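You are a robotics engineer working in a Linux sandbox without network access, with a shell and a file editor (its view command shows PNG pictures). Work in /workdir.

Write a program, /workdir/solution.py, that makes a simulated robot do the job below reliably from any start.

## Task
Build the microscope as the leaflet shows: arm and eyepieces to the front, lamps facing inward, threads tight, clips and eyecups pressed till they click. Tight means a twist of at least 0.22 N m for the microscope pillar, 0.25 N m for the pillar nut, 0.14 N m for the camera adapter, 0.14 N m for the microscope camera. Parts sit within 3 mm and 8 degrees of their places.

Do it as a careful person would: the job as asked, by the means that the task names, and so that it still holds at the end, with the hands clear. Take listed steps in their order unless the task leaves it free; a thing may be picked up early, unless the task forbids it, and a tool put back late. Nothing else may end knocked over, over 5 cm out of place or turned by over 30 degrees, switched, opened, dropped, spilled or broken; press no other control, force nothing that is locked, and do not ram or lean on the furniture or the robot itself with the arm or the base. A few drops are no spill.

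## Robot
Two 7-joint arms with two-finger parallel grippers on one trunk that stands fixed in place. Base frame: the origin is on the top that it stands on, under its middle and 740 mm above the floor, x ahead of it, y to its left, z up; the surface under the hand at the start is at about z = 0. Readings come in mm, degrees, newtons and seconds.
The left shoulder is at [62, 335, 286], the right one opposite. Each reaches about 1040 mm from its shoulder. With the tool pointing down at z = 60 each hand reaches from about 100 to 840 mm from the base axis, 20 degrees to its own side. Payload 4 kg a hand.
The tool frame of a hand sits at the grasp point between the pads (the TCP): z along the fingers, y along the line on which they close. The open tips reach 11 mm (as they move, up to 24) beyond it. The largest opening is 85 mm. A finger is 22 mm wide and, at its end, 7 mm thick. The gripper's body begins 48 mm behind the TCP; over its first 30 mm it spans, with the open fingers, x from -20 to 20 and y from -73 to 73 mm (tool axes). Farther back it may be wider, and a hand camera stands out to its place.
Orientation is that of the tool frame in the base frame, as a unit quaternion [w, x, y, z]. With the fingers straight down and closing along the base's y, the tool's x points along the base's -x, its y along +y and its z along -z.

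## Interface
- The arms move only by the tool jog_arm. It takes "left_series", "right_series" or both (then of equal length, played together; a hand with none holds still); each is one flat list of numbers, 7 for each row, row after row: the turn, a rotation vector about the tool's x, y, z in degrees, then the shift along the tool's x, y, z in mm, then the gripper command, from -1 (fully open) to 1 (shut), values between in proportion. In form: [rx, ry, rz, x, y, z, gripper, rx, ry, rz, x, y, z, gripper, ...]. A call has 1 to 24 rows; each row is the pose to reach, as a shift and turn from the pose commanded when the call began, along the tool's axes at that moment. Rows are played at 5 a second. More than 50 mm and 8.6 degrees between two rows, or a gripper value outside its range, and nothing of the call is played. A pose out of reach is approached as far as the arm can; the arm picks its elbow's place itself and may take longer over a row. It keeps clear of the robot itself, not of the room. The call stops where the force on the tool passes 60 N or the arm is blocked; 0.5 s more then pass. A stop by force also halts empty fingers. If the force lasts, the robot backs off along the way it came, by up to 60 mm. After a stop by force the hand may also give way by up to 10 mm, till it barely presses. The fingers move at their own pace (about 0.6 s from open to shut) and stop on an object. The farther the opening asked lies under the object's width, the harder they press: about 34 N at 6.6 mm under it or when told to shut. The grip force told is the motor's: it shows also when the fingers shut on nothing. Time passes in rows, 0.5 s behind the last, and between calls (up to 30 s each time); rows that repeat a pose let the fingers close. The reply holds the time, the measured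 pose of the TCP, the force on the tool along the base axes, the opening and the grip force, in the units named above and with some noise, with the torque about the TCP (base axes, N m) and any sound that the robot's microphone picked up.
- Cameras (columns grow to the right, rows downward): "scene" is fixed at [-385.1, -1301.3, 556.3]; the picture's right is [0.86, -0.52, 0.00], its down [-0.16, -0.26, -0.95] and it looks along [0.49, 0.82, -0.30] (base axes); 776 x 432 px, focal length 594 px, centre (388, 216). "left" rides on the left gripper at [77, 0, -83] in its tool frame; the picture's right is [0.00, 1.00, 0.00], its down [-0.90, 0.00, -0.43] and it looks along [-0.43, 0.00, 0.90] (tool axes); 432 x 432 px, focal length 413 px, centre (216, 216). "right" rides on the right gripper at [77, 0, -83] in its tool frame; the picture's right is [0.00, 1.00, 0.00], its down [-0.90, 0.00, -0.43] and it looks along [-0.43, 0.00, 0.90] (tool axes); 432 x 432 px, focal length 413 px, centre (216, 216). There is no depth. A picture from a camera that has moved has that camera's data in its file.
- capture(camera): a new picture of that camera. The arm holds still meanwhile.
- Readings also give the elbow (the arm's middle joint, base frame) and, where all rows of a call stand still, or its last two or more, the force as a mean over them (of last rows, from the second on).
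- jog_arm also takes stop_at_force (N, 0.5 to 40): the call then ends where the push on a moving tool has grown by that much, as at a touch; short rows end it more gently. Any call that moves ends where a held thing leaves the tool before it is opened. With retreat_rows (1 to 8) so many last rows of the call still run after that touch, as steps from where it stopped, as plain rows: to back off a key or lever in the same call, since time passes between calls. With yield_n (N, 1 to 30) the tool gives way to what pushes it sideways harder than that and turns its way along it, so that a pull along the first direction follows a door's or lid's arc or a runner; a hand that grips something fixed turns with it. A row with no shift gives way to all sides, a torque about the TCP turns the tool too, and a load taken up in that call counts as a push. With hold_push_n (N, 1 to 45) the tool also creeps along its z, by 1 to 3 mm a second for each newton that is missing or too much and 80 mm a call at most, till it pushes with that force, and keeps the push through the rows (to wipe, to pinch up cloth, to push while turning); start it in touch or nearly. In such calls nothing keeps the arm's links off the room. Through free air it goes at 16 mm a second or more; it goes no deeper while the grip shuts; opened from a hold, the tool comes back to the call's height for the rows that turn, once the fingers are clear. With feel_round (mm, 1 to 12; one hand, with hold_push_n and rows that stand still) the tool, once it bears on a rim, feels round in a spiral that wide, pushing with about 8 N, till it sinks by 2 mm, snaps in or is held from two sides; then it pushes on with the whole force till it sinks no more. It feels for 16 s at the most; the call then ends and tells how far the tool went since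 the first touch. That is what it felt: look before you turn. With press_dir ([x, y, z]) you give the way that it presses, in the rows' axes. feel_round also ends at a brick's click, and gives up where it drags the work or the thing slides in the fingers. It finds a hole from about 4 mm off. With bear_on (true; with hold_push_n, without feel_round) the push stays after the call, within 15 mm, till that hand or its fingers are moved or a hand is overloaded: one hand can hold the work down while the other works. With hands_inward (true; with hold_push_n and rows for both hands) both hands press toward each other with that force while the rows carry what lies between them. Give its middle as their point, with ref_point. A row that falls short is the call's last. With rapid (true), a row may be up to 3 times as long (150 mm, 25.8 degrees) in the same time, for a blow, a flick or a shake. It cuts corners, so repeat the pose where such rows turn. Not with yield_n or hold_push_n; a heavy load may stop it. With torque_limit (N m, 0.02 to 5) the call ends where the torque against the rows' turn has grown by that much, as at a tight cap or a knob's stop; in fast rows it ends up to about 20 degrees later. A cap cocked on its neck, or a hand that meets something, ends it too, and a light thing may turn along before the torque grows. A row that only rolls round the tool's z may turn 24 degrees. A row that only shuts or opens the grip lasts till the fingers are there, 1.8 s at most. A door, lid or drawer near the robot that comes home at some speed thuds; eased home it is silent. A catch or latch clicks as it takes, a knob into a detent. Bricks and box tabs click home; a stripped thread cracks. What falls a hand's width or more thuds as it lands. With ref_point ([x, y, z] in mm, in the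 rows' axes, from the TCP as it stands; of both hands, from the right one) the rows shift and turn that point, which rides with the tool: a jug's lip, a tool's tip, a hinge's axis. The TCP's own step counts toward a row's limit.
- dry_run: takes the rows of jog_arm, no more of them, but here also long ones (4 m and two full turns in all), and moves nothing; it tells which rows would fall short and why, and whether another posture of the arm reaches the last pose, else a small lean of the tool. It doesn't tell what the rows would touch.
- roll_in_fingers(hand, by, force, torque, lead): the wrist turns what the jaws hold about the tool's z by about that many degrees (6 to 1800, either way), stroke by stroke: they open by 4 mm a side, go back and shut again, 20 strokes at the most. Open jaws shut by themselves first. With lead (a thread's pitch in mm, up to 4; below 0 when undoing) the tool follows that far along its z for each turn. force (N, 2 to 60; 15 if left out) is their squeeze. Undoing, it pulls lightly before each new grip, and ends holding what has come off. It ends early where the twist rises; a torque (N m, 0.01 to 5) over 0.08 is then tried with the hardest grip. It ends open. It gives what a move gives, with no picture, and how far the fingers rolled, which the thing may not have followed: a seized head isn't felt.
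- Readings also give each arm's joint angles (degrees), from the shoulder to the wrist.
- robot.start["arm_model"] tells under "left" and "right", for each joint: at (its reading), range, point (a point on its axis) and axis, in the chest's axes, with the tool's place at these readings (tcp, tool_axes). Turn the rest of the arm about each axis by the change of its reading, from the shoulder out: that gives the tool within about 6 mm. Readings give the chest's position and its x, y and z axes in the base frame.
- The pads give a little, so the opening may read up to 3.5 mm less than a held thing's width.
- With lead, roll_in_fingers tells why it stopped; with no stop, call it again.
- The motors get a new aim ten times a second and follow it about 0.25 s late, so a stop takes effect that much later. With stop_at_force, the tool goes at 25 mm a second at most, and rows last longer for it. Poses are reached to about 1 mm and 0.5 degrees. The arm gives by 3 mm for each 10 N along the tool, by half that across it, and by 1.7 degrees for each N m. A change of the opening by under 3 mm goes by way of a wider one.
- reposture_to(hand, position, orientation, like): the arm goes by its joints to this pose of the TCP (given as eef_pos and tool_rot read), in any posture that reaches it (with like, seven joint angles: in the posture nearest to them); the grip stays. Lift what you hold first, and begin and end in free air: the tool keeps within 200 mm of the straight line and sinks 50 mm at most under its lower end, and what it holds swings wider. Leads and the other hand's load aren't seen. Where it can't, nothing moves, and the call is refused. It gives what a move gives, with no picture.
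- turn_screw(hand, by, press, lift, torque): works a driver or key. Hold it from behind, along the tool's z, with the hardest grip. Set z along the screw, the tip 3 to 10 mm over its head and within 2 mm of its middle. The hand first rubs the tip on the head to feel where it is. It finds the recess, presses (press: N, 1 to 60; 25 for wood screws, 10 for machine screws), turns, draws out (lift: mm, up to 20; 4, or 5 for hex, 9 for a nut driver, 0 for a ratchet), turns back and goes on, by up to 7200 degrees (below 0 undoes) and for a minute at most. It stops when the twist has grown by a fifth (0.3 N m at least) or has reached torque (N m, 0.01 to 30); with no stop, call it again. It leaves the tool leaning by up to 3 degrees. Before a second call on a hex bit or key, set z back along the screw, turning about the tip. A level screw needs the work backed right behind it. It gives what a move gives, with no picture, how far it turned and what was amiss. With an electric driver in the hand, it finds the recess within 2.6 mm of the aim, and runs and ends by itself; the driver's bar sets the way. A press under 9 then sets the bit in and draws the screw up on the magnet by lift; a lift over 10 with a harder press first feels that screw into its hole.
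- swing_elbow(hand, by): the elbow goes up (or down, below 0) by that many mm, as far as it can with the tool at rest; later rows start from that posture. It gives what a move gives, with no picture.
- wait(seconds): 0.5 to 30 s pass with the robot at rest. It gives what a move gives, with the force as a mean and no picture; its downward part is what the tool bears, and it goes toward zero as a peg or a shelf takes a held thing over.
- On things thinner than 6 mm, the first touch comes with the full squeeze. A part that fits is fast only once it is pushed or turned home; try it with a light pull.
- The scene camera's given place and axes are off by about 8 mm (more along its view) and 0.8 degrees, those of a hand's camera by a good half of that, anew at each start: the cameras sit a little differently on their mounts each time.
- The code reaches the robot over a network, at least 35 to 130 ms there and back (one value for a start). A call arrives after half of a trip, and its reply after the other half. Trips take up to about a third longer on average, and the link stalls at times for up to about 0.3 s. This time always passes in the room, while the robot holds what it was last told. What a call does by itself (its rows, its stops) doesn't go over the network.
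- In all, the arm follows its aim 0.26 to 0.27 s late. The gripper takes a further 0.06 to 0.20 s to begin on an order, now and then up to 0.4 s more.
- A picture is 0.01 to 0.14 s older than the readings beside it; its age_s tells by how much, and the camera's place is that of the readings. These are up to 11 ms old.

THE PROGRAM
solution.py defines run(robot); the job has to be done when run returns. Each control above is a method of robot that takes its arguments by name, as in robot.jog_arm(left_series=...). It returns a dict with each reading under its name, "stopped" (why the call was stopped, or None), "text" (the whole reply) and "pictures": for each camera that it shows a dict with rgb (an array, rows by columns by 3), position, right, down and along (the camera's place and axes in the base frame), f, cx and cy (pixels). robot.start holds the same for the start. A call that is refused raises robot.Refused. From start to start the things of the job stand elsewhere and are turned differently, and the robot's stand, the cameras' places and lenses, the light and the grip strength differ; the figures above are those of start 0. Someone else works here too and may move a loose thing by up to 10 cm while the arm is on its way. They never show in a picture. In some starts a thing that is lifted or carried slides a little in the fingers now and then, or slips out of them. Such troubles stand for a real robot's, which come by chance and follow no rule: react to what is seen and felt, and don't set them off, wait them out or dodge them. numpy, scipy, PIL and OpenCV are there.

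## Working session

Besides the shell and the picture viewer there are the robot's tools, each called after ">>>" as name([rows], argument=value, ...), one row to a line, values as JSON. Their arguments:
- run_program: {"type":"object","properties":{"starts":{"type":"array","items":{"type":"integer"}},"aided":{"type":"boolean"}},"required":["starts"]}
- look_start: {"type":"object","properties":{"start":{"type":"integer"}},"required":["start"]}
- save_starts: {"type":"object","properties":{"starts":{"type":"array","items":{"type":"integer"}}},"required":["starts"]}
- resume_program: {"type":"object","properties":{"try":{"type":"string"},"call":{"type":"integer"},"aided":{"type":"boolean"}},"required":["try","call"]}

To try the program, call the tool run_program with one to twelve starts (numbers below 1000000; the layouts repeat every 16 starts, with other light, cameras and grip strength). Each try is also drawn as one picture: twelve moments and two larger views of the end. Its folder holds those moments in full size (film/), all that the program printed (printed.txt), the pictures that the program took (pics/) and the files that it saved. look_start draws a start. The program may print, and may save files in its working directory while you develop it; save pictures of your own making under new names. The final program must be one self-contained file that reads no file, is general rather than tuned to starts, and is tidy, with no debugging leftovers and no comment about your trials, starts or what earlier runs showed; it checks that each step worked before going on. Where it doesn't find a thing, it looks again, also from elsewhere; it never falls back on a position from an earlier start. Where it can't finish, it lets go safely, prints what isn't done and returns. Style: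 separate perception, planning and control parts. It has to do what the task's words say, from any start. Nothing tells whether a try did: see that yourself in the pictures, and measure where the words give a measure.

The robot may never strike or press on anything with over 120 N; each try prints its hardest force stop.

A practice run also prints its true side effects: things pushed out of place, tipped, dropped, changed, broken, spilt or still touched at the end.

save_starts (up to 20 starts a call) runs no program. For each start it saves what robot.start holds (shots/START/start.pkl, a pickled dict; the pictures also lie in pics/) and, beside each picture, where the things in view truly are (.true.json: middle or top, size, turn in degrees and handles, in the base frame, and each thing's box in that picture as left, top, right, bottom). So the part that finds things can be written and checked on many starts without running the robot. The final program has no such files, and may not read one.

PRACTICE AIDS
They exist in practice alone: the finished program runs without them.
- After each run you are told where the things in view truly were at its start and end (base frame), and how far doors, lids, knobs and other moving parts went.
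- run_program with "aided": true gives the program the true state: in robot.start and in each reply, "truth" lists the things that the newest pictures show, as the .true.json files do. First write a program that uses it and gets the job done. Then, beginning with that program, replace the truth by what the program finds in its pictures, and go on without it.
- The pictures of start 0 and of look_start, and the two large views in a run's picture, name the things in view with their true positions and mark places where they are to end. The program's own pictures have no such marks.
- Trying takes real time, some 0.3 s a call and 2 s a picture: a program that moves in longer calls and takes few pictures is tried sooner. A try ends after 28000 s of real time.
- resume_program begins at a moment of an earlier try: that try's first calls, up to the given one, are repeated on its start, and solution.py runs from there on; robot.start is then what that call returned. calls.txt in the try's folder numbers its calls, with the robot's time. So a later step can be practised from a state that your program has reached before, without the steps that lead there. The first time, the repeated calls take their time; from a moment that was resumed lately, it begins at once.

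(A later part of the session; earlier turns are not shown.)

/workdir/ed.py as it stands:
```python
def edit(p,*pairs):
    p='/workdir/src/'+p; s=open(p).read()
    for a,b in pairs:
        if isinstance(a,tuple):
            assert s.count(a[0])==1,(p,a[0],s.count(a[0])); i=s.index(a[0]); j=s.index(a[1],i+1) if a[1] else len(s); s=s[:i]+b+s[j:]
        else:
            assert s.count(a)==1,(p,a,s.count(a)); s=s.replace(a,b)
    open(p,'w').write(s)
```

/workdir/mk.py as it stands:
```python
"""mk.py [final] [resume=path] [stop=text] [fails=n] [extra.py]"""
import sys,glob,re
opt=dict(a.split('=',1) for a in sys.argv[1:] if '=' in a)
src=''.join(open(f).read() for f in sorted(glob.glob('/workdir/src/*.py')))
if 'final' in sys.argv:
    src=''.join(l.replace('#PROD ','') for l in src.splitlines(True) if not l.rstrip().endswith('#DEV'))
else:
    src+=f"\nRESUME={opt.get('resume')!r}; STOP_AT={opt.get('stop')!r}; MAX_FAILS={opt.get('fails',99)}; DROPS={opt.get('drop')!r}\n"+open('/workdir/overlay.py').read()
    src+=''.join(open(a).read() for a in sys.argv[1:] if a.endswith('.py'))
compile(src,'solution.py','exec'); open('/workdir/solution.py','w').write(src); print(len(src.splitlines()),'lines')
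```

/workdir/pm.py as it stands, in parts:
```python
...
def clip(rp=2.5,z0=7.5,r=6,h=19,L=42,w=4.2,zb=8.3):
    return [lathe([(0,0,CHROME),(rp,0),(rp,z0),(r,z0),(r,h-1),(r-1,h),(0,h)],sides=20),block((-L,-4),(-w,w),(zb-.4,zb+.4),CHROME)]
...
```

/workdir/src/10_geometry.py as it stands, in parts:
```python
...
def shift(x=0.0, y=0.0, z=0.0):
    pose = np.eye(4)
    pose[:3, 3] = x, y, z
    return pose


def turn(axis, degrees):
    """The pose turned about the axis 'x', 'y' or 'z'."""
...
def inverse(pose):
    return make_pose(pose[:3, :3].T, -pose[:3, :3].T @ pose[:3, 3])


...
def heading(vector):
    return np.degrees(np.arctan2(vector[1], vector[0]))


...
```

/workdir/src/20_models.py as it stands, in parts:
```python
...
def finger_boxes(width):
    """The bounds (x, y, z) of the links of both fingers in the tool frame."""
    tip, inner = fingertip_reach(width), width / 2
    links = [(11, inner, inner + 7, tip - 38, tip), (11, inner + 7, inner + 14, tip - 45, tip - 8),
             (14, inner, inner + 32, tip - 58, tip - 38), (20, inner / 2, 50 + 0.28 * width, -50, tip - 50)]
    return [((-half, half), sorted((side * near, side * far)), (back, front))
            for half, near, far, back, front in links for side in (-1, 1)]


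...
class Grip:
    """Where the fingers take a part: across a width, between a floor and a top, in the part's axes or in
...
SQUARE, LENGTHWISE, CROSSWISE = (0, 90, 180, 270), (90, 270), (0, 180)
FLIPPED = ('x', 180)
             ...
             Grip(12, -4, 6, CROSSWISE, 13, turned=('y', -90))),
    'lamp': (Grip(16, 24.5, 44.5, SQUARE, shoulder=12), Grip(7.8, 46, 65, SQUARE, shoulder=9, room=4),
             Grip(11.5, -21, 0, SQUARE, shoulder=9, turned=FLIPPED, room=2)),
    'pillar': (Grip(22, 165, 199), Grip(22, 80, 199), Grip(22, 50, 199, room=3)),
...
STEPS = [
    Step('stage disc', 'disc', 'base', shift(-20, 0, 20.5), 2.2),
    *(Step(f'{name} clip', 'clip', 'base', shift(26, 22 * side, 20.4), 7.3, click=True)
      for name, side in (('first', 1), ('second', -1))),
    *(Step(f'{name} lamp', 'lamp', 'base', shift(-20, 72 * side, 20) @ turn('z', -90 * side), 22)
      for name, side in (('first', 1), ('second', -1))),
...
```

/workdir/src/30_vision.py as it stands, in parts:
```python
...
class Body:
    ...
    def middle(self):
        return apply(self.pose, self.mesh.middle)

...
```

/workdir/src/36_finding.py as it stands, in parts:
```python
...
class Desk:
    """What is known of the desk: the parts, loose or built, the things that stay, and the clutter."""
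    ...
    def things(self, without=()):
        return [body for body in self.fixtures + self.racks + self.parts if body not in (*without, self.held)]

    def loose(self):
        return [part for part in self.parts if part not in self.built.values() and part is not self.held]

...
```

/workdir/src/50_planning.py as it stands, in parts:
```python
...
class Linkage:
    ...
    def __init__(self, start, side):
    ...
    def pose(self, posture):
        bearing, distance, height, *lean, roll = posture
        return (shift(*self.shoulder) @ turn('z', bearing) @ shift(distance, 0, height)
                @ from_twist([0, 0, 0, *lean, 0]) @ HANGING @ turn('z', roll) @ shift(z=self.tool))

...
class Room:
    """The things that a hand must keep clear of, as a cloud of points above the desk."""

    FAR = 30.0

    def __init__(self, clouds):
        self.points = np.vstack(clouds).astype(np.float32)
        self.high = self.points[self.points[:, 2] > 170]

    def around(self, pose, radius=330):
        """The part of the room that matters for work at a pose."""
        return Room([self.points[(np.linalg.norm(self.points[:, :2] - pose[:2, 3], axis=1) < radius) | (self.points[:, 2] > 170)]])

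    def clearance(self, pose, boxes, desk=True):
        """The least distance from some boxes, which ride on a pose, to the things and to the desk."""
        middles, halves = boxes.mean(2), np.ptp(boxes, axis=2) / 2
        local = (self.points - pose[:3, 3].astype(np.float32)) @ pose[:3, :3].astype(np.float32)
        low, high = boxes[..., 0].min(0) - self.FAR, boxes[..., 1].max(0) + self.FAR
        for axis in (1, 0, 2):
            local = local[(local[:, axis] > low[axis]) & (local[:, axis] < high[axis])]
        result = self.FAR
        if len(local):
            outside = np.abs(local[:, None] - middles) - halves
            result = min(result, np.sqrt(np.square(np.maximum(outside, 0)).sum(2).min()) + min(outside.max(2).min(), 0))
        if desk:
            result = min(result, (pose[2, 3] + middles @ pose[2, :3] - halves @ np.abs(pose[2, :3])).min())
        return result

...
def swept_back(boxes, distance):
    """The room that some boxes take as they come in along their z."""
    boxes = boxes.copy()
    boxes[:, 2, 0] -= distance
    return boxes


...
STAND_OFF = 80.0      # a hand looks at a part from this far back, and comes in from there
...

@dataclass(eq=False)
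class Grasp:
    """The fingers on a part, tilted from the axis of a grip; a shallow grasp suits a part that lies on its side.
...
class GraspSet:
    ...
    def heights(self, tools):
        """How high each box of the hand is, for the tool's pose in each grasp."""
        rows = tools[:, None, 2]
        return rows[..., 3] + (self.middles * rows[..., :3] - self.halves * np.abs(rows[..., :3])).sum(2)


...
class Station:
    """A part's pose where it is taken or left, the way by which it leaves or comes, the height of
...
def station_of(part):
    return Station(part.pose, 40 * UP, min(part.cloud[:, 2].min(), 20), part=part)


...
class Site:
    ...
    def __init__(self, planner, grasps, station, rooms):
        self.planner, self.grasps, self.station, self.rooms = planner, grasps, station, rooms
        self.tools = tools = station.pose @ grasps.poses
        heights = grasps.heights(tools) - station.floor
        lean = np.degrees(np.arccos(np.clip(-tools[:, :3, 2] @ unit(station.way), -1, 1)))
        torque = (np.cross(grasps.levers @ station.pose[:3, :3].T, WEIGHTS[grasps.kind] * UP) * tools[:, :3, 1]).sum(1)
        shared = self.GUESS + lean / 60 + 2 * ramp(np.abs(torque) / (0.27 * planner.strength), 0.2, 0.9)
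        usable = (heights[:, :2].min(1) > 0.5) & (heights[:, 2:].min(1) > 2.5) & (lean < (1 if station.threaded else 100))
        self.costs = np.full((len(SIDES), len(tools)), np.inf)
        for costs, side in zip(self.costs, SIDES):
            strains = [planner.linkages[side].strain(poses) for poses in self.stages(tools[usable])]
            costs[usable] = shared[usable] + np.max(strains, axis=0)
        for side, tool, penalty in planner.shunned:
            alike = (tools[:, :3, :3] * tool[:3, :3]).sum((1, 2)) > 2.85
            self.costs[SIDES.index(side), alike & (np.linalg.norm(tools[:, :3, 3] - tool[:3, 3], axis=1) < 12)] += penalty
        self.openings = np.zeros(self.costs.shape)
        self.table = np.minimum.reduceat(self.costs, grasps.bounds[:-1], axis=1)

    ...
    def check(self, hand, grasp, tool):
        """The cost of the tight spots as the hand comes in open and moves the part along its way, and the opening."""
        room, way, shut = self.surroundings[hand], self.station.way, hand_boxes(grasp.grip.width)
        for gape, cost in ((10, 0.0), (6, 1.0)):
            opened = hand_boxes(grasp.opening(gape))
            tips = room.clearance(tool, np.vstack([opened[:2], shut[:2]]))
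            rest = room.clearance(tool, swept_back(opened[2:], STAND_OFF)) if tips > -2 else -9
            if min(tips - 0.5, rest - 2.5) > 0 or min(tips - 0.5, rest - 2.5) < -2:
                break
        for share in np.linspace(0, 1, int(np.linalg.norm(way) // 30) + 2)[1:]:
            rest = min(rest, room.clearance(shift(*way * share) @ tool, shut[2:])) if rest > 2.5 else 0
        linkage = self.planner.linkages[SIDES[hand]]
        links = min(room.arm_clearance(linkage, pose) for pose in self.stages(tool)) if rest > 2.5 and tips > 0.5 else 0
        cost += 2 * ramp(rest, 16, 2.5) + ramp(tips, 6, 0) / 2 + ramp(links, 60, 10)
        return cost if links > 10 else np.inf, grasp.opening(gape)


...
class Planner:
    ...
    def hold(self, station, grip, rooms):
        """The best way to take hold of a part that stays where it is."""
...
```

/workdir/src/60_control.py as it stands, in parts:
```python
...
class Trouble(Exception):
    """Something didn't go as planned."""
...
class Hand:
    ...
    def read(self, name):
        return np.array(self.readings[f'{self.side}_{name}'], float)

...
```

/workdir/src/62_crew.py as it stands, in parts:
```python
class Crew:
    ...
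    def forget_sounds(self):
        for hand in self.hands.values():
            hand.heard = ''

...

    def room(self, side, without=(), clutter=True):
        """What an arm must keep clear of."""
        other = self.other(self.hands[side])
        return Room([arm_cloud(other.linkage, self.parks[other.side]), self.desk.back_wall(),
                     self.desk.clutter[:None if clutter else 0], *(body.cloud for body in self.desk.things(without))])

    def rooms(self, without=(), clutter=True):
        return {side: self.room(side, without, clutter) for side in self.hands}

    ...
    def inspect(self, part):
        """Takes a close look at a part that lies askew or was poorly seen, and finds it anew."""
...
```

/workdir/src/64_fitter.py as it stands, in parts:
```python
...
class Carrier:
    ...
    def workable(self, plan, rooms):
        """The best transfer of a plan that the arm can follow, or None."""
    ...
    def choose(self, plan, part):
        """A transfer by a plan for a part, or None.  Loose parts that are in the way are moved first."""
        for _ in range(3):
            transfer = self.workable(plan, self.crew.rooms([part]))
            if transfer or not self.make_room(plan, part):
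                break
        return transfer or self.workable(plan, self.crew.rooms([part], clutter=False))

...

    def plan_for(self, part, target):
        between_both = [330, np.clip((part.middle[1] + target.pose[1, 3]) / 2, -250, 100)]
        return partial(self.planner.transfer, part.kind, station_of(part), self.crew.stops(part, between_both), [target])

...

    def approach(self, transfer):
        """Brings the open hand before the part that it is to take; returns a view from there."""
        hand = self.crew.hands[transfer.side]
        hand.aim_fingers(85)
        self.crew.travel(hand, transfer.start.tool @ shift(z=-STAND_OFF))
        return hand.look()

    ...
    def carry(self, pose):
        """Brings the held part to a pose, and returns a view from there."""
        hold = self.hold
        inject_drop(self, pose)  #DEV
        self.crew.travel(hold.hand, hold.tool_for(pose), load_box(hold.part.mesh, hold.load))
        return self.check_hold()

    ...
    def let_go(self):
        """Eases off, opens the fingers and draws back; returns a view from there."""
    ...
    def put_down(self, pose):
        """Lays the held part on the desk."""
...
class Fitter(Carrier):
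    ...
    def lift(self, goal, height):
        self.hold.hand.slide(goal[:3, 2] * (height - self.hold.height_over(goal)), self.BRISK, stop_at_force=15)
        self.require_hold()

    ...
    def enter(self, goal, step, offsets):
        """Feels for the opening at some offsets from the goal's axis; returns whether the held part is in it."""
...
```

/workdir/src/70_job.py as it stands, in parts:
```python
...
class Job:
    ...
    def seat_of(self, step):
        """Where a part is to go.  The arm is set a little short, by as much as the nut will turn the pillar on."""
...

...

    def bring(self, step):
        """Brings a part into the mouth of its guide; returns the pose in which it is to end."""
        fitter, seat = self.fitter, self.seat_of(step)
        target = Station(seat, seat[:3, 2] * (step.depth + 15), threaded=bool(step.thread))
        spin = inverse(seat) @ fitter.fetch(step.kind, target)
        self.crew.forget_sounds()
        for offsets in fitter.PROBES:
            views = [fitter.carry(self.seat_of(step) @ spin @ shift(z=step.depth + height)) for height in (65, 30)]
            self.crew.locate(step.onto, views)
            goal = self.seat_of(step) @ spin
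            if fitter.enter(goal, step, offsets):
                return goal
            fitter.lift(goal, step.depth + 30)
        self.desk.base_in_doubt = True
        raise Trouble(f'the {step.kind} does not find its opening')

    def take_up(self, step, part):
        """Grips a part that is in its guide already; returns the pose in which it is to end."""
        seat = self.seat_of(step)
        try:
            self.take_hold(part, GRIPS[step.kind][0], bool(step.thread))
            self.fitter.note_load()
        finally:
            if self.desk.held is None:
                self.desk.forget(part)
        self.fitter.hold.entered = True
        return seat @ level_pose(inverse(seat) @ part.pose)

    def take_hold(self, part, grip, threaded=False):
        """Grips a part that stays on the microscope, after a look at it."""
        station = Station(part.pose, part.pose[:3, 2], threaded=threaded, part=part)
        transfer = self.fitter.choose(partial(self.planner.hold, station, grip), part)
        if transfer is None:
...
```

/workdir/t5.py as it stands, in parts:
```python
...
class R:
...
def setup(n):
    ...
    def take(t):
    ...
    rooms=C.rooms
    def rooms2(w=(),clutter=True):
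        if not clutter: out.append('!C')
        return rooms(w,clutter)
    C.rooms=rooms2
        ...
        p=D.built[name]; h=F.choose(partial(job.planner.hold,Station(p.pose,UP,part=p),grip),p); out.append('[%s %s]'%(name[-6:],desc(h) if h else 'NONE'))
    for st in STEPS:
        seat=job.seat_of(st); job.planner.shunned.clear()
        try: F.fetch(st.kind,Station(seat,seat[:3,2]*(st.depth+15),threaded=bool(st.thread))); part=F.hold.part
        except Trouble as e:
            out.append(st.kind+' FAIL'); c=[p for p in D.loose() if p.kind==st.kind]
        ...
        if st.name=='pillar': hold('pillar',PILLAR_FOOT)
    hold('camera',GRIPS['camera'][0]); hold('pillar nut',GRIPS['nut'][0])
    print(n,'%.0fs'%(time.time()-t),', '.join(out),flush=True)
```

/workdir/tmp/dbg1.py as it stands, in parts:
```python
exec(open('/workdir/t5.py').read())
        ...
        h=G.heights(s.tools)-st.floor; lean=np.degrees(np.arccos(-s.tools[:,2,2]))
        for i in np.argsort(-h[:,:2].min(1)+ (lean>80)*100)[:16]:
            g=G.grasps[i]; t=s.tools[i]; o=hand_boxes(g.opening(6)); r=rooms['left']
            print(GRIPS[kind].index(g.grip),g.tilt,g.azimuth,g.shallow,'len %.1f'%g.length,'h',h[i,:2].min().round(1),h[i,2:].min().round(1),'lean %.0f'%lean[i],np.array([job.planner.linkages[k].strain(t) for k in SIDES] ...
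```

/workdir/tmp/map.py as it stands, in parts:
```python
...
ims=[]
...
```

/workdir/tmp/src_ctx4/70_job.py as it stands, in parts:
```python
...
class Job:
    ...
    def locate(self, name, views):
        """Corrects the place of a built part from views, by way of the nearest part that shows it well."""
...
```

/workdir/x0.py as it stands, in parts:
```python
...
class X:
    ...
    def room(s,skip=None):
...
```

View /workdir/tmp/a.png

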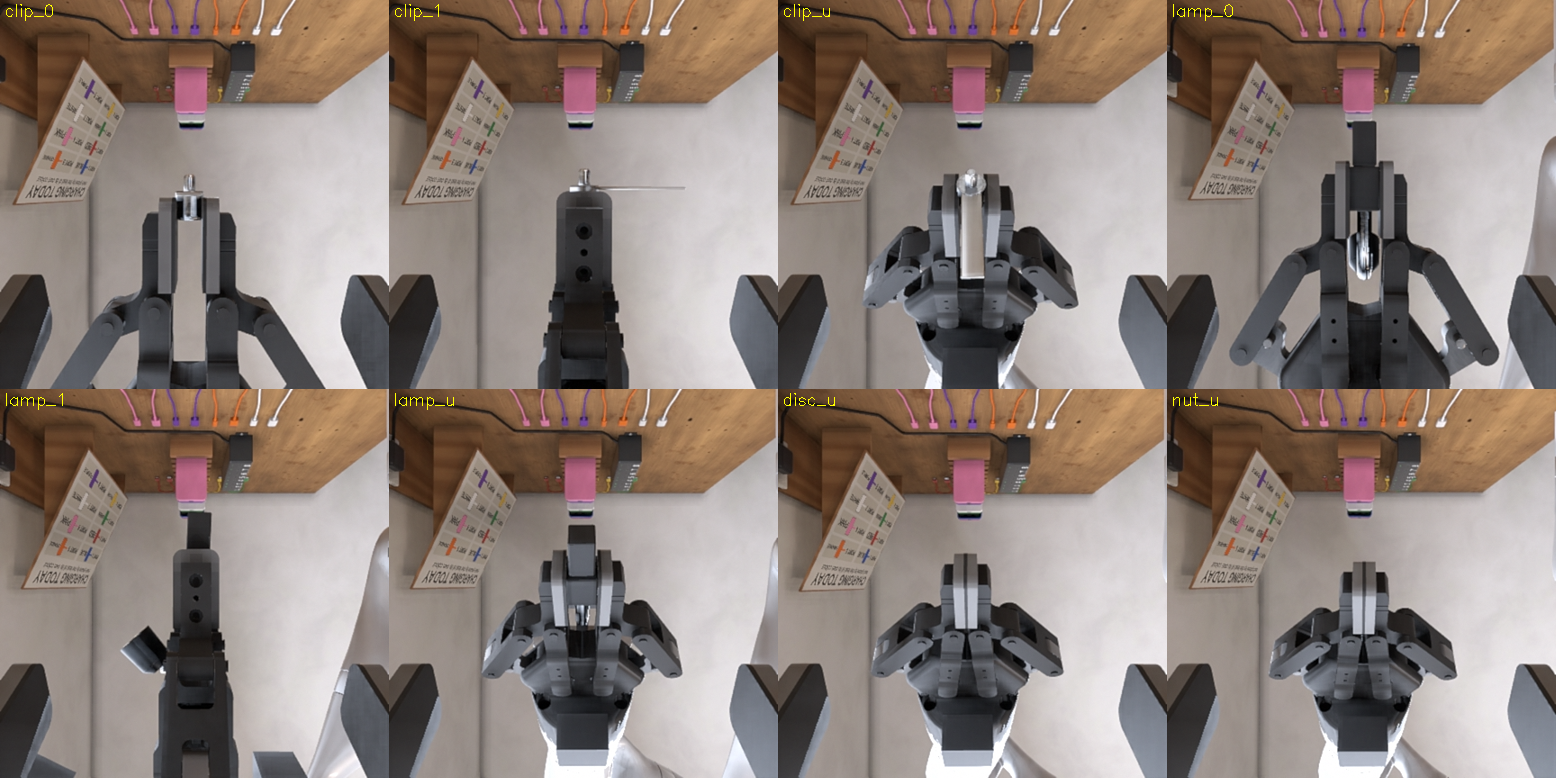

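```bash
cd /workdir && python3 - <<'EOF'
exec(open('/workdir/ed.py').read())
edit('20_models.py',("(11, inner + 7, inner + 14, tip - 45, tip - 8)","(7.5, inner + 7, inner + 14, tip - 45, tip - 7)"),
("""    'lamp': (Grip(16, 24.5, 44.5, SQUARE, shoulder=12), Grip(7.8, 46, 65, SQUARE, shoulder=9, room=4),
             Grip(11.5, -21, 0, SQUARE, shoulder=9, turned=FLIPPED, room=2)),""",
"""    'lamp': (Grip(16, 24.5, 44.5, SQUARE, shoulder=12), Grip(16, 33, 44.5, SQUARE, shoulder=12),
             Grip(7.8, 46, 65, SQUARE, shoulder=9, room=4), Grip(11.5, -21, 0, SQUARE, shoulder=9, turned=FLIPPED, room=2)),"""))
edit('50_planning.py',("""            tips = room.clearance(tool, np.vstack([opened[:2], shut[:2]]))
            rest = room.clearance(tool, swept_back(opened[2:], STAND_OFF)) if tips > -2 else -9""",
"""            tips = room.clearance(tool, np.vstack([swept_back(opened[:4], STAND_OFF), shut[:2]]))
            rest = room.clearance(tool, swept_back(opened[4:], STAND_OFF)) if tips > -2 else -9"""),
("""            rest = min(rest, room.clearance(shift(*way * share) @ tool, shut[2:])) if rest > 2.5 else 0""",
"""            rest = min(rest, room.clearance(shift(*way * share) @ tool, shut[2:])) if rest > 2.5 else 0"""),
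("usable = (heights[:, :2].min(1) > 0.5) & (heights[:, 2:].min(1) > 2.5)","usable = (heights[:, :4].min(1) > 0.5) & (heights[:, 4:].min(1) > 2.5)"),
("""    the surface under it, and the cost of using that place.  A thread is worked along its axis.\"\"\"""",
"""    the surface under it, and the cost of using that place.  A thread is worked along its axis.\"\"\""""))
edit('64_fitter.py',
(("    def plan_for(self, part, target):","    def approach(self, transfer):"),
'''    def plan_for(self, part, guides):
        """The plan that brings a part to the first of some guides.  The others may serve as stops."""
        between_both = [330, np.clip((part.middle[1] + guides[0].pose[1, 3]) / 2, -250, 100)]
        stops = self.crew.stops(part, between_both) + guides[1:]
        return partial(self.planner.transfer, part.kind, station_of(part), stops, guides[:1])

    def easiest(self, kind, guides):
        """The loose part of a kind that is brought to its guide most easily."""
        def effort(part):
            transfer = self.plan_for(part, guides)(self.crew.rooms([part]))
            return transfer.cost if transfer else np.inf

        parts = [part for part in self.desk.loose() if part.kind == kind]
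        if not parts:
            raise Trouble(f'the {kind} is not to be seen')
        return min(parts, key=effort) if len(parts) > 1 else parts[0]

    def fetch(self, kind, guides):
        """Takes a loose part of a kind so that it can be brought to one of the guides; returns that transfer."""
        part = self.easiest(kind, guides)
        for _ in range(5):
            if part.lean > 8 or part.quality < Desk.LIKELY:
                part = self.crew.inspect(part)
            transfer = self.choose(self.plan_for(part, guides), part)
            if transfer is None:
                part.quality = 0
                raise Trouble(f'no hand can bring the {kind} to its place')
            self.take(transfer)
            if transfer.end.station in guides:
                self.hold.opening = transfer.end.opening
                return transfer
            self.put_down(transfer.goal)
        raise Trouble(f'the {kind} could not be handed on')

'''))
edit('50_planning.py',("@dataclass\nclass Station:","@dataclass(eq=False)\nclass Station:"))
edit('70_job.py',
(("    def bring(self, step):","    def take_up(self"),
'''    def bring(self, step):
        """Brings a part into the mouth of its guide; returns the pose in which it is to end.
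        A lamp that can't be brought there rightly turned is first set in crosswise, and taken anew."""
        fitter = self.fitter
        for yaws in ((0, 90, 180, 270) if step.kind == 'lamp' else (0,), (0,)):
            seat = self.seat_of(step)
            guides = [Station(seat @ turn('z', yaw), seat[:3, 2] * (step.depth + 15), fee=5.0 * bool(yaw),
                              threaded=bool(step.thread)) for yaw in yaws]
            transfer = fitter.fetch(step.kind, guides)
            goal = self.insert(step, inverse(seat) @ transfer.goal)
            if transfer.end.station is guides[0]:
                break
            fitter.seat(goal, step.rest)
            fitter.hold.part.pose = goal
            fitter.let_go()
        return goal

    def insert(self, step, spin):
        """Brings the held part into the mouth of its guide, turned from its seat by a spin; returns its goal."""
        fitter = self.fitter
        self.crew.forget_sounds()
        for offsets in fitter.PROBES:
            views = [fitter.carry(self.seat_of(step) @ spin @ shift(z=step.depth + height)) for height in (65, 30)]
            self.crew.locate(step.onto, views)
            goal = self.seat_of(step) @ spin
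            if fitter.enter(goal, step, offsets):
                return goal
            fitter.lift(goal, step.depth + 30)
        self.desk.base_in_doubt = True
        raise Trouble(f'the {step.kind} does not find its opening')

'''))
s=open('t5.py').read()
a=s.index("        try: F.fetch("); b=s.index("        except Trouble as e:")
s=s[:a]+"""        def ins(step,spin):
            if abs(heading(spin[:3,0]))>10 and step.kind=='lamp': out[-1]+='@'
            return job.seat_of(step)@spin
        job.insert=ins; F.seat=lambda *a:None; F.let_go=lambda:None
        try: job.bring(st); part=F.hold.part
"""+s[b:]
s=s.replace("    for st in STEPS:\n","    for st in STEPS[:int(os.environ.get('UPTO',99))]:\n").replace("    hold('camera'","    if 'UPTO' not in os.environ: hold('camera'")
open('t5.py','w').write(s)
EOF
export OMP_NUM_THREADS=1 UPTO=5; (python3 t5.py 7 8 12 0 5 > tmp/o1 2>&1 &  python3 t5.py 13 14 10 9 > tmp/o2 2>&1; wait); cat tmp/o1 tmp/o2
```

```text
7 22s disc R0:45/2.9, clip L0:-15/2.1, clip* L0:-90/12.2>, clip* L0:-45/6.5, lamp L0:-15/1.9, lamp R0:15/1.8
8 24s disc R0:45/2.9, clip R0:35/2.7, clip* L0:35/14.4>, clip* R0:0/1.7, lamp L0:-35/2.5, lamp R0:15/2.0
12 18s disc R0:0/1.4, clip R0:0/1.4, clip* R0:-90/11.9>, clip* R0:35/6.0, lamp R1:0/2.2, !C, lamp FAIL
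0 16s disc R0:0/1.4, clip R0:0/1.4, clip R0:0/1.4, lamp R0:15/2.0, lamp* R3:-90/10.8>, lamp* L0:45/3.1
5 12s disc R0:0/2.0, clip R0:15/2.0, clip* R0:15/2.1, lamp R0:15/1.8, lamp R0:15/1.8
13 27s disc R0:45/2.9, clip R0:15/2.5, clip* L0:-90/13.3>, clip* R0:45/7.7, lamp R0:15/1.9, lamp* L3:-70/11.7>, lamp* R0:55/3.8
14 14s disc L0:0/1.4, clip L0:0/1.4, clip* L0:-45/8.7, lamp L0:-15/2.1, lamp R0:25/2.3
10 16s disc R0:0/2.9, clip R0:0/1.8, clip R0:0/1.9, lamp L0:-15/1.8, lamp* R3:90/18.9>, lamp* R0:35/11.5@, lamp R0:15/1.9
9 16s disc L0:0/1.8, clip L0:0/1.9, clip* L0:15/2.4, lamp L1:-15/4.5, lamp* R0:55/5.0
```

```bash
cd /workdir && export OMP_NUM_THREADS=1; sed -i 's/(lean>80)\*100)\[:16\]/(lean>60)*100)[:44]/; s/o\[:2\],swept_back(o\[2:\],80)/o[:2],swept_back(o[2:],80)/' tmp/dbg1.py; python3 tmp/dbg1.py 12:lamp
```

```text
12:lamp [[ -0.64   0.01  -0.77 454.91]
 [ -0.77   0.02   0.64 283.74]
 [  0.02   1.    -0.01   9.19]
 [  0.     0.     0.     1.  ]] 0.47522852915038283 minz 0.022550885675350685
3 -70 90 True len 16.1 h 3.1 10.8 lean 19 [0.   1.67] [-3.2  2.8  1.9  9.6 13.8 14.7 23.4 24.  30.  30.  30.  30. ]
3 70 270 True len 16.1 h 3.1 10.8 lean 19 [2.32 1.72] [ 2.8 -3.2  9.6  1.9 14.7 13.8 24.  23.4 30.  30.  30.  30. ]
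3 -55 90 True len 11.2 h 3.1 10.7 lean 34 [ 0. inf] [-3.2  0.2 -0.8  6.8  8.8  9.8 15.6 17.7 28.6 30.  30.  30. ]
3 55 270 True len 11.2 h 3.1 10.7 lean 34 [inf inf] [ 0.2 -3.2  6.8 -0.8  9.8  8.8 17.7 15.6 28.6 30.  30.  30. ]
3 45 270 True len 12.0 h 3.1 10.4 lean 44 [inf inf] [-0.6 -3.2  5.4 -1.1  6.6  4.1 13.1  9.5 24.8 30.  30.  30. ]
3 -45 90 True len 12.0 h 3.1 10.4 lean 44 [ 0. inf] [-3.2 -0.6 -1.1  5.4  4.1  6.6  9.5 13.1 24.8 14.3 30.  18.3]
3 -35 90 True len 14.7 h 3.0 -8.8 lean 54 [0.06  inf] [-3.2 -2.5 -2.7  4.5 -0.6  3.1  3.6  9.5 22.2 -8.8 30.  13.3]
3 35 270 True len 14.7 h 3.0 9.8 lean 54 [inf inf] [-2.5 -3.2  4.5 -2.7  3.1 -0.6  9.5  3.6 22.2 23.7 30.  23.3]
3 90 270 True len 21.0 h 2.9 9.8 lean 1 [1.68  inf] [ 0.7 -1.8 10.5  4.8 18.1 17.3 29.8 29.2 30.  30.  30.  30. ]
3 -90 90 True len 21.0 h 2.9 9.8 lean 1 [ 0. inf] [-1.8  0.7  4.8 10.5 17.3 18.1 29.2 29.8 30.  30.  30.  30. ]
0 -35 270 True len 11.6 h 2.5 -12.0 lean 56 [inf inf] [  1.3   2.7  -1.7   9.4  11.5  21.1  23.5  22.7  23.8 -12.   30.   29.5]
0 35 90 True len 11.6 h 2.5 9.2 lean 56 [inf inf] [ 2.7  1.3  9.4 -1.7 21.1 11.5 22.7 23.5 23.8 21.  30.  30. ]
0 -45 270 True len 10.4 h 2.4 9.7 lean 46 [inf inf] [ 3.3  2.7 -1.7 10.  12.9 26.6 24.9 30.  30.  11.  30.  30. ]
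0 45 90 True len 10.4 h 2.4 9.7 lean 46 [inf inf] [ 2.7  3.3 10.  -1.7 26.6 12.9 30.  24.9 30.  30.  30.  30. ]
0 -55 270 True len 10.5 h 2.4 10.0 lean 36 [inf inf] [ 3.4  2.7 -2.1 10.3 14.1 30.  26.1 30.  30.  30.  30.  30. ]
0 55 90 True len 10.5 h 2.4 10.0 lean 36 [inf inf] [ 2.7  3.4 10.3 -2.1 30.  14.1 30.  26.1 30.  30.  30.  30. ]
0 -70 270 True len 15.8 h 2.4 10.0 lean 21 [1.32  inf] [ 3.4  2.8 -2.5 10.4 15.6 30.  27.6 30.  30.  30.  30.  30. ]
0 70 90 True len 15.8 h 2.4 10.0 lean 21 [3.38  inf] [ 2.8  3.4 10.4 -2.5 30.  15.6 30.  27.6 30.  30.  30.  30. ]
1 -35 270 True len 3.1 h 2.4 -12.1 lean 56 [inf inf] [  3.2   2.6   0.8   9.3  18.4  21.1  23.9  22.6  26.6 -12.1  30.   29.4]
1 35 90 True len 3.1 h 2.4 9.1 lean 56 [inf inf] [ 2.6  3.2  9.3  0.8 21.1 18.4 22.6 23.9 26.6 20.9 30.  30. ]
0 -90 270 True len 20.0 h 2.4 9.3 lean 1 [1.59  inf] [ 0.6  2.8 -2.6  9.7 17.7 25.8 29.7 30.  30.  30.  30.  30. ]
0 90 90 True len 20.0 h 2.4 9.3 lean 1 [ 0. inf] [ 2.8  0.6  9.7 -2.6 25.8 17.7 30.  29.7 30.  30.  30.  30. ]
1 -70 270 True len 7.3 h 2.3 9.9 lean 21 [1.42  inf] [ 3.3  2.7  0.1 10.3 18.5 30.  30.  30.  30.  30.  30.  30. ]
1 70 90 True len 7.3 h 2.3 9.9 lean 21 [3.59  inf] [ 2.7  3.3 10.3  0.1 30.  18.5 30.  30.  30.  30.  30.  30. ]
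1 -90 270 True len 11.5 h 2.3 9.2 lean 1 [1.57  inf] [ 0.6  2.7 -1.6  9.6 17.7 30.  29.7 30.  30.  30.  30.  30. ]
1 90 90 True len 11.5 h 2.3 9.2 lean 1 [0.01  inf] [ 2.7  0.6  9.6 -1.6 30.  17.7 30.  29.7 30.  30.  30.  30. ]
3 70 270 False len 21.0 h 0.9 8.5 lean 19 [2.33 1.7 ] [ 1.5 -3.2  9.1  1.8 12.5 11.6 21.7 21.2 30.  30.  30.  30. ]
3 -70 90 False len 21.0 h 0.9 8.5 lean 19 [0.   1.64] [-3.2  1.5  1.8  9.1 11.6 12.5 21.2 21.7 30.  30.  30.  30. ]
3 90 270 False len 21.0 h 0.7 7.6 lean 1 [1.68  inf] [ 0.5 -1.8  8.4  4.8 15.8 15.  27.5 27.  30.  30.  30.  30. ]
3 -90 90 False len 21.0 h 0.7 7.6 lean 1 [ 0. inf] [-1.8  0.5  4.8  8.4 15.  15.8 27.  27.5 30.  30.  30.  30. ]
0 -70 270 False len 20.0 h 0.4 8.0 lean 21 [1.36  inf] [ 1.4  0.8 -2.5  8.4 13.7 30.  25.7 30.  30.  30.  30.  30. ]
0 70 90 False len 20.0 h 0.4 8.0 lean 21 [3.48  inf] [ 0.8  1.4  8.4 -2.5 30.  13.7 30.  25.7 30.  30.  30.  30. ]
0 -90 270 False len 20.0 h 0.4 7.3 lean 1 [1.59  inf] [-1.2  0.8 -2.6  7.7 15.7 24.5 27.7 30.  30.  30.  30.  30. ]
0 90 90 False len 20.0 h 0.4 7.3 lean 1 [ 0. inf] [ 0.8 -1.2  7.7 -2.6 24.5 15.7 30.  27.7 30.  30.  30.  30. ]
1 -70 270 False len 11.5 h 0.3 7.9 lean 21 [1.47  inf] [ 1.3  0.7  0.2  8.3 16.6 30.  28.6 30.  30.  30.  30.  30. ]
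1 70 90 False len 11.5 h 0.3 7.9 lean 21 [3.69  inf] [ 0.7  1.3  8.3  0.2 30.  16.6 30.  28.6 30.  30.  30.  30. ]
1 -90 270 False len 11.5 h 0.3 7.2 lean 1 [1.57  inf] [-1.2  0.7 -1.6  7.6 15.7 30.  27.7 30.  30.  30.  30.  30. ]
1 90 90 False len 11.5 h 0.3 7.2 lean 1 [0.01  inf] [ 0.7 -1.2  7.6 -1.6 30.  15.7 30.  27.7 30.  30.  30.  30. ]
3 -55 90 False len 21.0 h -3.8 3.8 lean 34 [ 0. inf] [-3.7 -3.2 -2.7  4.6  2.   4.   8.7 12.  26.7 30.  30.  30. ]
3 55 270 False len 21.0 h -3.8 3.8 lean 34 [inf inf] [-3.2 -3.7  4.6 -2.7  4.   2.  12.   8.7 26.7 30.  30.  30. ]
0 -55 270 False len 20.0 h -4.2 3.4 lean 36 [inf inf] [-3.3 -3.9 -2.6  3.7  8.7 24.7 20.7 30.  30.  27.1 30.  30. ]
0 55 90 False len 20.0 h -4.2 3.4 lean 36 [inf inf] [-3.9 -3.3  3.7 -2.6 24.7  8.7 30.  20.7 30.  30.  30.  30. ]
1 -55 270 False len 11.5 h -4.3 3.3 lean 36 [inf inf] [-3.3 -4.   0.8  3.6 13.5 24.6 25.5 30.  30.  27.  30.  30. ]
1 55 90 False len 11.5 h -4.3 3.3 lean 36 [inf inf] [-4.  -3.3  3.6  0.8 24.6 13.5 30.  25.5 30.  30.  30.  30. ]
```

```bash
cd /workdir && python3 - <<'EOF'
exec(open('/workdir/ed.py').read())
edit('20_models.py',("""             Grip(7.8, 46, 65, SQUARE, shoulder=9, room=4), Grip(11.5, -21, 0, SQUARE, shoulder=9, turned=FLIPPED, room=2)),""",
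"""             Grip(11.5, -21, 0, SQUARE, shoulder=9, turned=FLIPPED, room=2),
             Grip(29.4, 50, 64, LENGTHWISE, -42, turned=('y', 47), room=-6.7)),"""))
EOF
export OMP_NUM_THREADS=1 UPTO=5; (python3 t5.py 12 0 1 2 3 4  > tmp/o1 2>&1 &  python3 t5.py 13 10 9 6 11 15 > tmp/o2 2>&1; wait); cat tmp/o1 tmp/o2
```

```text
12 21s disc R0:0/1.4, clip R0:0/1.4, clip* R0:-90/11.9>, clip* R0:35/6.0, lamp R1:0/2.2, !C, lamp FAIL
0 17s disc R0:0/1.4, clip R0:0/1.4, clip R0:0/1.4, lamp R0:15/2.0, lamp* R2:-90/10.8>, lamp* L0:45/3.1
1 13s disc L0:0/1.4, clip L0:0/1.4, clip L0:0/1.4, lamp R0:15/1.8, lamp R0:35/2.7
2 11s disc R0:0/1.4, clip R0:0/1.4, clip R0:0/1.4, lamp L1:0/2.5, lamp L0:15/2.0
3 12s disc R0:45/2.9, clip R0:25/2.5, clip R0:25/2.7, lamp L0:-25/2.3, lamp R0:15/1.8
4 12s disc R0:0/2.2, clip R0:0/1.5, clip R0:0/1.5, lamp L0:-15/2.0, lamp R1:0/2.3
13 22s disc R0:45/2.9, clip R0:15/2.5, clip* L0:-90/13.3>, clip* R0:45/7.7, lamp R0:15/1.9, lamp* L3:-90/10.5>, lamp* R0:55/3.3
10 16s disc R0:0/2.9, clip R0:0/1.8, clip R0:0/1.9, lamp L0:-15/1.8, lamp* R2:90/18.9>, lamp* R0:35/11.5@, lamp R0:15/1.9
9 15s disc L0:0/1.8, clip L0:0/1.9, clip* L0:15/2.4, lamp L1:-15/4.5, lamp* R0:55/5.0
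6 13s disc R0:0/1.4, clip R0:0/1.4, clip R0:0/1.4, lamp L0:15/2.5, lamp L0:15/2.0
11 11s disc L0:45/2.2, clip R0:0/1.4, clip R0:0/1.4, lamp L1:0/2.6, lamp L0:15/2.0
15 10s disc R0:0/1.4, clip R0:0/1.4, clip R0:0/1.4, lamp L1:0/2.4, lamp L0:15/2.0
```

```bash
cd /workdir && export OMP_NUM_THREADS=1; python3 tmp/dbg1.py 12:lamp | grep '^3'; python3 tmp/dbg2.py 12:lamp; python3 tmp/map.py 12
```

```text
3 -70 270 True len 9.8 h 2.4 10.0 lean 20 [ inf 0.68] [ 2.8  2.8 -3.4 10.4 20.2 30.  30.  30.  30.  30.  30.  30. ]
3 70 90 True len 9.8 h 2.4 10.0 lean 20 [ inf 0.14] [ 2.8  2.8 10.4 -3.4 30.  20.2 30.  30.  30.  30.  30.  30. ]
3 -55 270 True len 4.5 h 2.4 10.0 lean 35 [ inf 0.32] [ 2.8  2.7 -3.4 10.3 21.5 30.  22.2 30.  30.  30.  30.  30. ]
3 55 90 True len 4.5 h 2.4 10.0 lean 35 [ inf 0.47] [ 2.7  2.8 10.3 -3.4 30.  21.5 30.  22.2 30.  30.  30.  30. ]
3 -45 270 True len 4.4 h 2.3 9.6 lean 45 [ inf 0.26] [ 2.8  2.6 -3.4  9.9 19.4 27.1 14.6 30.  26.6 12.9 30.  11.7]
3 45 90 True len 4.4 h 2.3 9.6 lean 45 [ inf 0.91] [ 2.6  2.8  9.9 -3.4 27.1 19.4 30.  14.6 26.6 30.  30.  30. ]
3 -35 270 True len 5.6 h 2.3 -10.1 lean 54 [ inf 0.35] [  2.8   2.5  -3.4   9.3  13.   21.6   7.   23.5  16.4 -10.   30.   -3.9]
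3 35 90 True len 5.6 h 2.3 9.1 lean 54 [inf 1.4] [ 2.5  2.8  9.3 -3.4 21.6 13.  23.5  7.  16.4 22.5 30.  18.1]
3 -90 270 True len 14.0 h 2.2 9.1 lean 1 [inf inf] [ 2.8  2.6 -3.5  9.5 17.8 30.  29.7 30.  30.  30.  30.  30. ]
3 90 90 True len 14.0 h 2.2 9.1 lean 1 [0.04  inf] [ 2.6  2.8  9.5 -3.5 30.  17.8 30.  29.7 30.  30.  30.  30. ]
3 -70 270 False len 14.0 h 0.4 8.0 lean 20 [ inf 0.68] [ 1.7  0.8 -3.4  8.4 18.3 30.  30.  30.  30.  30.  30.  30. ]
3 70 90 False len 14.0 h 0.4 8.0 lean 20 [ inf 0.14] [ 0.8  1.7  8.4 -3.4 30.  18.3 30.  30.  30.  30.  30.  30. ]
12:lamp base [318.5  -20.54] 0.26435903721709375
  source []Traceback (most recent call last):
  File "/workdir/tmp/dbg2.py", line 21, in <module>
    t=F.plan_for(p,T)(rooms); print('  ',st.name,t and desc(t))
      ~~~~~~~~~~^^^^^
  File "/workdir/src/64_fitter.py", line 94, in plan_for
    between_both = [330, np.clip((part.middle[1] + guides[0].pose[1, 3]) / 2, -250, 100)]
                                                   ~~~~~~^^^
TypeError: 'Station' object is not subscriptable
```

View /workdir/tmp/a.png

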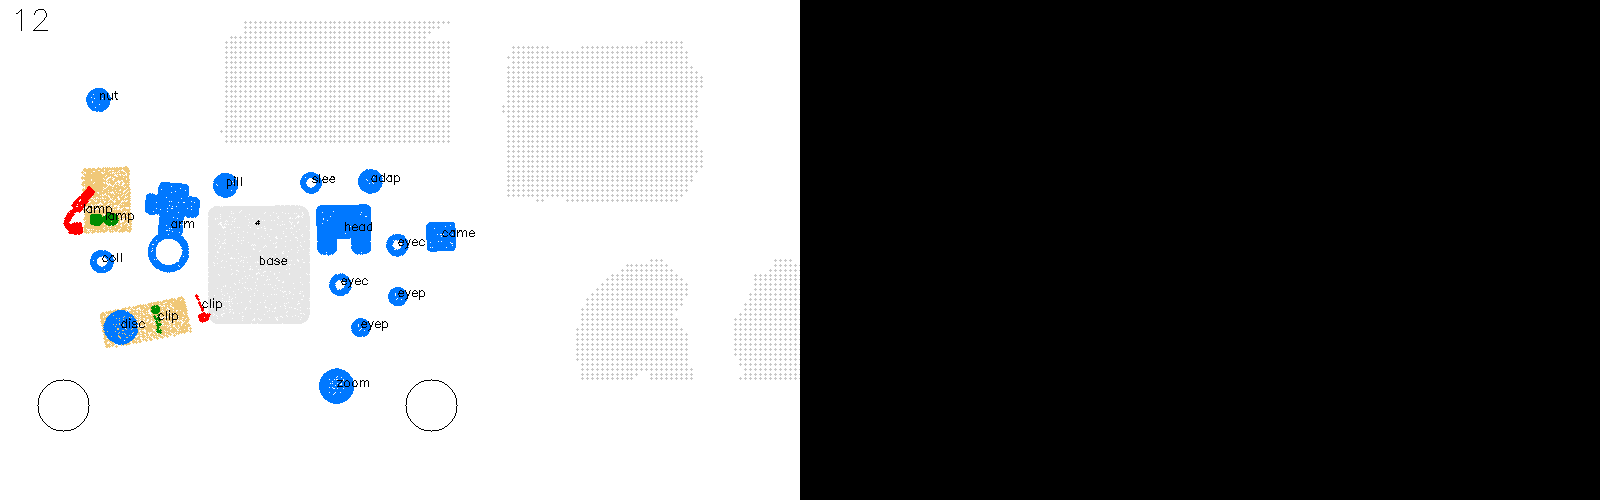

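```bash
cd /workdir && python3 - <<'EOF'
exec(open('/workdir/ed.py').read())
edit('50_planning.py',("for gape, cost in ((10, 0.0), (6, 1.0)):","for gape, cost in ((10, 0.0), (6, 1.0), (3.5, 3.0)):"),
("if min(tips - 0.5, rest - 2.5) > 0 or min(tips - 0.5, rest - 2.5) < -2:","if not -3.5 < min(tips - 0.5, rest - 2.5) <= 0:"),
("if tips > -2 else -9","if tips > -3 else -9"))
EOF
export OMP_NUM_THREADS=1 UPTO=5; (python3 t5.py 12 0 8  > tmp/o1 2>&1 &  python3 t5.py 13 10 9 > tmp/o2 2>&1; wait); cat tmp/o1 tmp/o2; cat t3.py
```

```text
12 20s disc R0:0/1.4, clip R0:0/1.4, clip* R0:-90/11.9>, clip* R0:35/6.0, lamp R1:0/2.2, lamp* L1:-70/16.1>, lamp* L0:35/4.8
0 18s disc R0:0/1.4, clip R0:0/1.4, clip R0:0/1.4, lamp R0:15/2.0, lamp* R2:-90/10.8>, lamp* L0:45/3.1
8 29s disc R0:45/2.9, clip R0:35/2.7, clip* L0:35/14.4>, clip* R0:0/1.7, lamp L0:-35/2.5, lamp R0:15/2.0
13 19s disc R0:45/2.9, clip R0:15/2.5, clip* L0:-90/13.3>, clip* R0:45/7.7, lamp R0:15/1.9, lamp* L3:-90/10.5>, lamp* R0:55/3.3
10 17s disc R0:0/2.9, clip R0:0/1.8, clip R0:0/1.9, lamp L0:-15/1.8, lamp* R2:90/18.9>, lamp* R0:35/11.5@, lamp R0:15/1.9
9 22s disc L0:0/1.8, clip L0:0/1.9, clip* L0:15/2.4, lamp L1:-15/4.5, lamp* R0:55/5.0
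exec(open('/workdir/dev.py').read())
for n in map(int,sys.argv[1:]):
    V,s=calibrated(n); T=truth(n); t=time.time()
    D=Desk([Linkage(s,k).shoulder for k in('left','right')]); D.take_stock(V); F=D.parts
    def tag(q):
        nr=min(T,key=lambda e:np.linalg.norm(q.middle[:2]-e[1][:2])); d=np.linalg.norm(q.middle[:2]-nr[1][:2])
        return '%s %.2f'%(q.kind,q.quality)+(' L%d z%.1f'%(q.lean,q.pose[2,3]) if q.lean>5 else '')+((('' if d<3 else ' d%d'%d) if nr[0]==q.kind else ' ON-'+nr[0]) if d<30 else ' (%d,%d)'%tuple(q.middle[:2]))
    print(n,'%.0fs'%(time.time()-t),list(D.missing()),len(D.racks),len(D.clutter),' | '.join(tag(q) for q in F if q.quality<.48 or 'ON-' in tag(q) or ' d' in tag(q) or ' L' in tag(q)))
    pickle.dump(dict(parts=[(q.kind,q.pose,q.quality) for q in F],racks=[(r.mesh is LAMP_RACK,r.pose) for r in D.racks],clutter=D.clutter,covered=D.covered),open(f'/workdir/tmp/desk_{n}.pkl','wb'))
```

```bash
cd /workdir && python3 - <<'EOF'
exec(open('/workdir/ed.py').read())
edit('50_planning.py',
('''    """The things that a hand must keep clear of, as a cloud of points above the desk."""''',
 '''    """The things that a hand must keep clear of, as a cloud of points above the desk.
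    With some slack, the hand may brush them by that much."""'''),
("""    def __init__(self, clouds):
        self.points = np.vstack(clouds).astype(np.float32)""","""    def __init__(self, clouds, slack=0.0):
        self.points, self.slack = np.vstack(clouds).astype(np.float32), slack"""),
("""        return Room([self.points[(np.linalg.norm(self.points[:, :2] - pose[:2, 3], axis=1) < radius) | (self.points[:, 2] > 170)]])""",
"""        close = np.linalg.norm(self.points[:, :2] - pose[:2, 3], axis=1) < radius
        return Room([self.points[close], self.high], self.slack)"""),
("""            result = min(result, np.sqrt(np.square(np.maximum(outside, 0)).sum(2).min()) + min(outside.max(2).min(), 0))""",
"""            distance = np.sqrt(np.square(np.maximum(outside, 0)).sum(2).min()) + min(outside.max(2).min(), 0)
            result = min(result, distance + self.slack)"""))
edit('62_crew.py',
("def room(self, side, without=(), clutter=True):","def room(self, side, without=(), clutter=True, slack=0.0):"),
("for body in self.desk.things(without))])","for body in self.desk.things(without))], slack)"),
("""    def rooms(self, without=(), clutter=True):
        return {side: self.room(side, without, clutter) for side in self.hands}""","""    def rooms(self, without=(), clutter=True, slack=0.0):
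        return {side: self.room(side, without, clutter, slack) for side in self.hands}"""))
edit('64_fitter.py',
("""        return transfer or self.workable(plan, self.crew.rooms([part], clutter=False))""",
"""        for slack in (0.0, 1.0, 2.0):
            transfer = transfer or self.workable(plan, self.crew.rooms([part], clutter=False, slack=slack))
        return transfer"""))
s=open('t5.py').read()
s=s.replace("def rooms2(w=(),clutter=True):","def rooms2(w=(),clutter=True,slack=0):").replace("return rooms(w,clutter)","return rooms(w,clutter,slack)")
open('t5.py','w').write(s)
EOF
export OMP_NUM_THREADS=1 UPTO=5; python3 t5.py 12; python3 mk.py fails=14; (while true; do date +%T; free -m | sed -n 2p; ps aux --sort=-%cpu | head -4 | cut -c1-150; sleep 60; done > tmp/ps.log 2>&1 &)
```

```text
12 26s disc R0:0/1.4, clip R0:0/1.4, clip* R0:-90/11.9>, clip* R0:35/6.0, lamp R1:0/2.2, lamp* L1:-70/16.1>, lamp* L0:35/4.8
2918 lines
```

>>> run_program(starts=[32,35,37,39,40,41,42,44,45,46,47,33])

```text
start 32: the simulator could not run this start; take another

start 35: the simulator could not run this start; take another

start 37: the simulator could not run this start; take another

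start 39: the simulator could not run this start; take another

start 40: the simulator could not run this start; take another

start 41: the simulator could not run this start; take another

start 42: the simulator could not run this start; take another

start 44: the simulator could not run this start; take another

start 45: the simulator could not run this start; take another

start 46: the simulator could not run this start; take another

start 47: the simulator could not run this start; take another

start 33: the simulator could not run this start; take another
```

```bash
cd /workdir; ls runs | tail -5; tail -12 tmp/ps.log; free -m; df -h /workdir /tmp | cat; du -sh runs shots tmp
```

```text
030_start42
030_start44
030_start45
030_start46
030_start47
01:30:05
Mem:            3987        1263        2790          13         115        2723
USER       PID %CPU %MEM    VSZ   RSS TTY      STAT START   TIME COMMAND
01:31:05
Mem:            3987         325        3714          13         142        3661
USER       PID %CPU %MEM    VSZ   RSS TTY      STAT START   TIME COMMAND
root        48  3.1  0.0      0     0 ?        S    00:51   1:14 [kswapd0]
root         1  1.2  0.3  67520 13324 ?        S<Ll 00:51   0:30 /process_api --firecracker-init --addr 0.0.0.0:2024 --max-ws-buffer-size 32768 --bloc
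               total        used        free      shared  buff/cache   available
Mem:            3987         311        3735          13         129        3675
Swap:              0           0           0
Filesystem      Size  Used Avail Use% Mounted on
/dev/vda        252G  2.1G   80G   3% /
/dev/vda        252G  2.1G   80G   3% /
659M	runs
48M	shots
34M	tmp
```

>>> look_start(start=32)

```text
time: 0.0
left_eef_pos: [452.7, 81.3, 321.6]
left_tool_rot: [0.0, 0.0, 1.0, 0.0]
left_ft_force: [-0.4, 0.1, 0.5]
left_torque: [0.0, 0.03, -0.02]
left_width: 84.9
left_finger_force: 0.1
left_joint angles: [19.7, 22.8, -19.4, 76.5, 7.5, 81.9, 141.3]
left_elbow: [214.0, 281.0, 676.1]
right_eef_pos: [489.7, -388.9, 288.6]
right_tool_rot: [0.001, -0.001, 1.0, 0.0]
right_ft_force: [-0.6, -0.3, 0.7]
right_torque: [0.03, -0.02, -0.03]
right_width: 85.5
right_finger_force: 0.1
right_joint angles: [34.4, 26.8, 64.9, 89.5, -24.6, 79.3, -147.2]
right_elbow: [226.0, -226.0, 659.2]
chest position: [0.0, 0.0, 285.7]
chest axes: [[1.0, 0.0004, 0.0], [-0.0004, 1.0, 0.0], [0.0, 0.0, 1.0]]
pictures: runs/031_start32/pics/000_scene.png, runs/031_start32/pics/000_right.png, runs/031_start32/pics/000_left.png
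```

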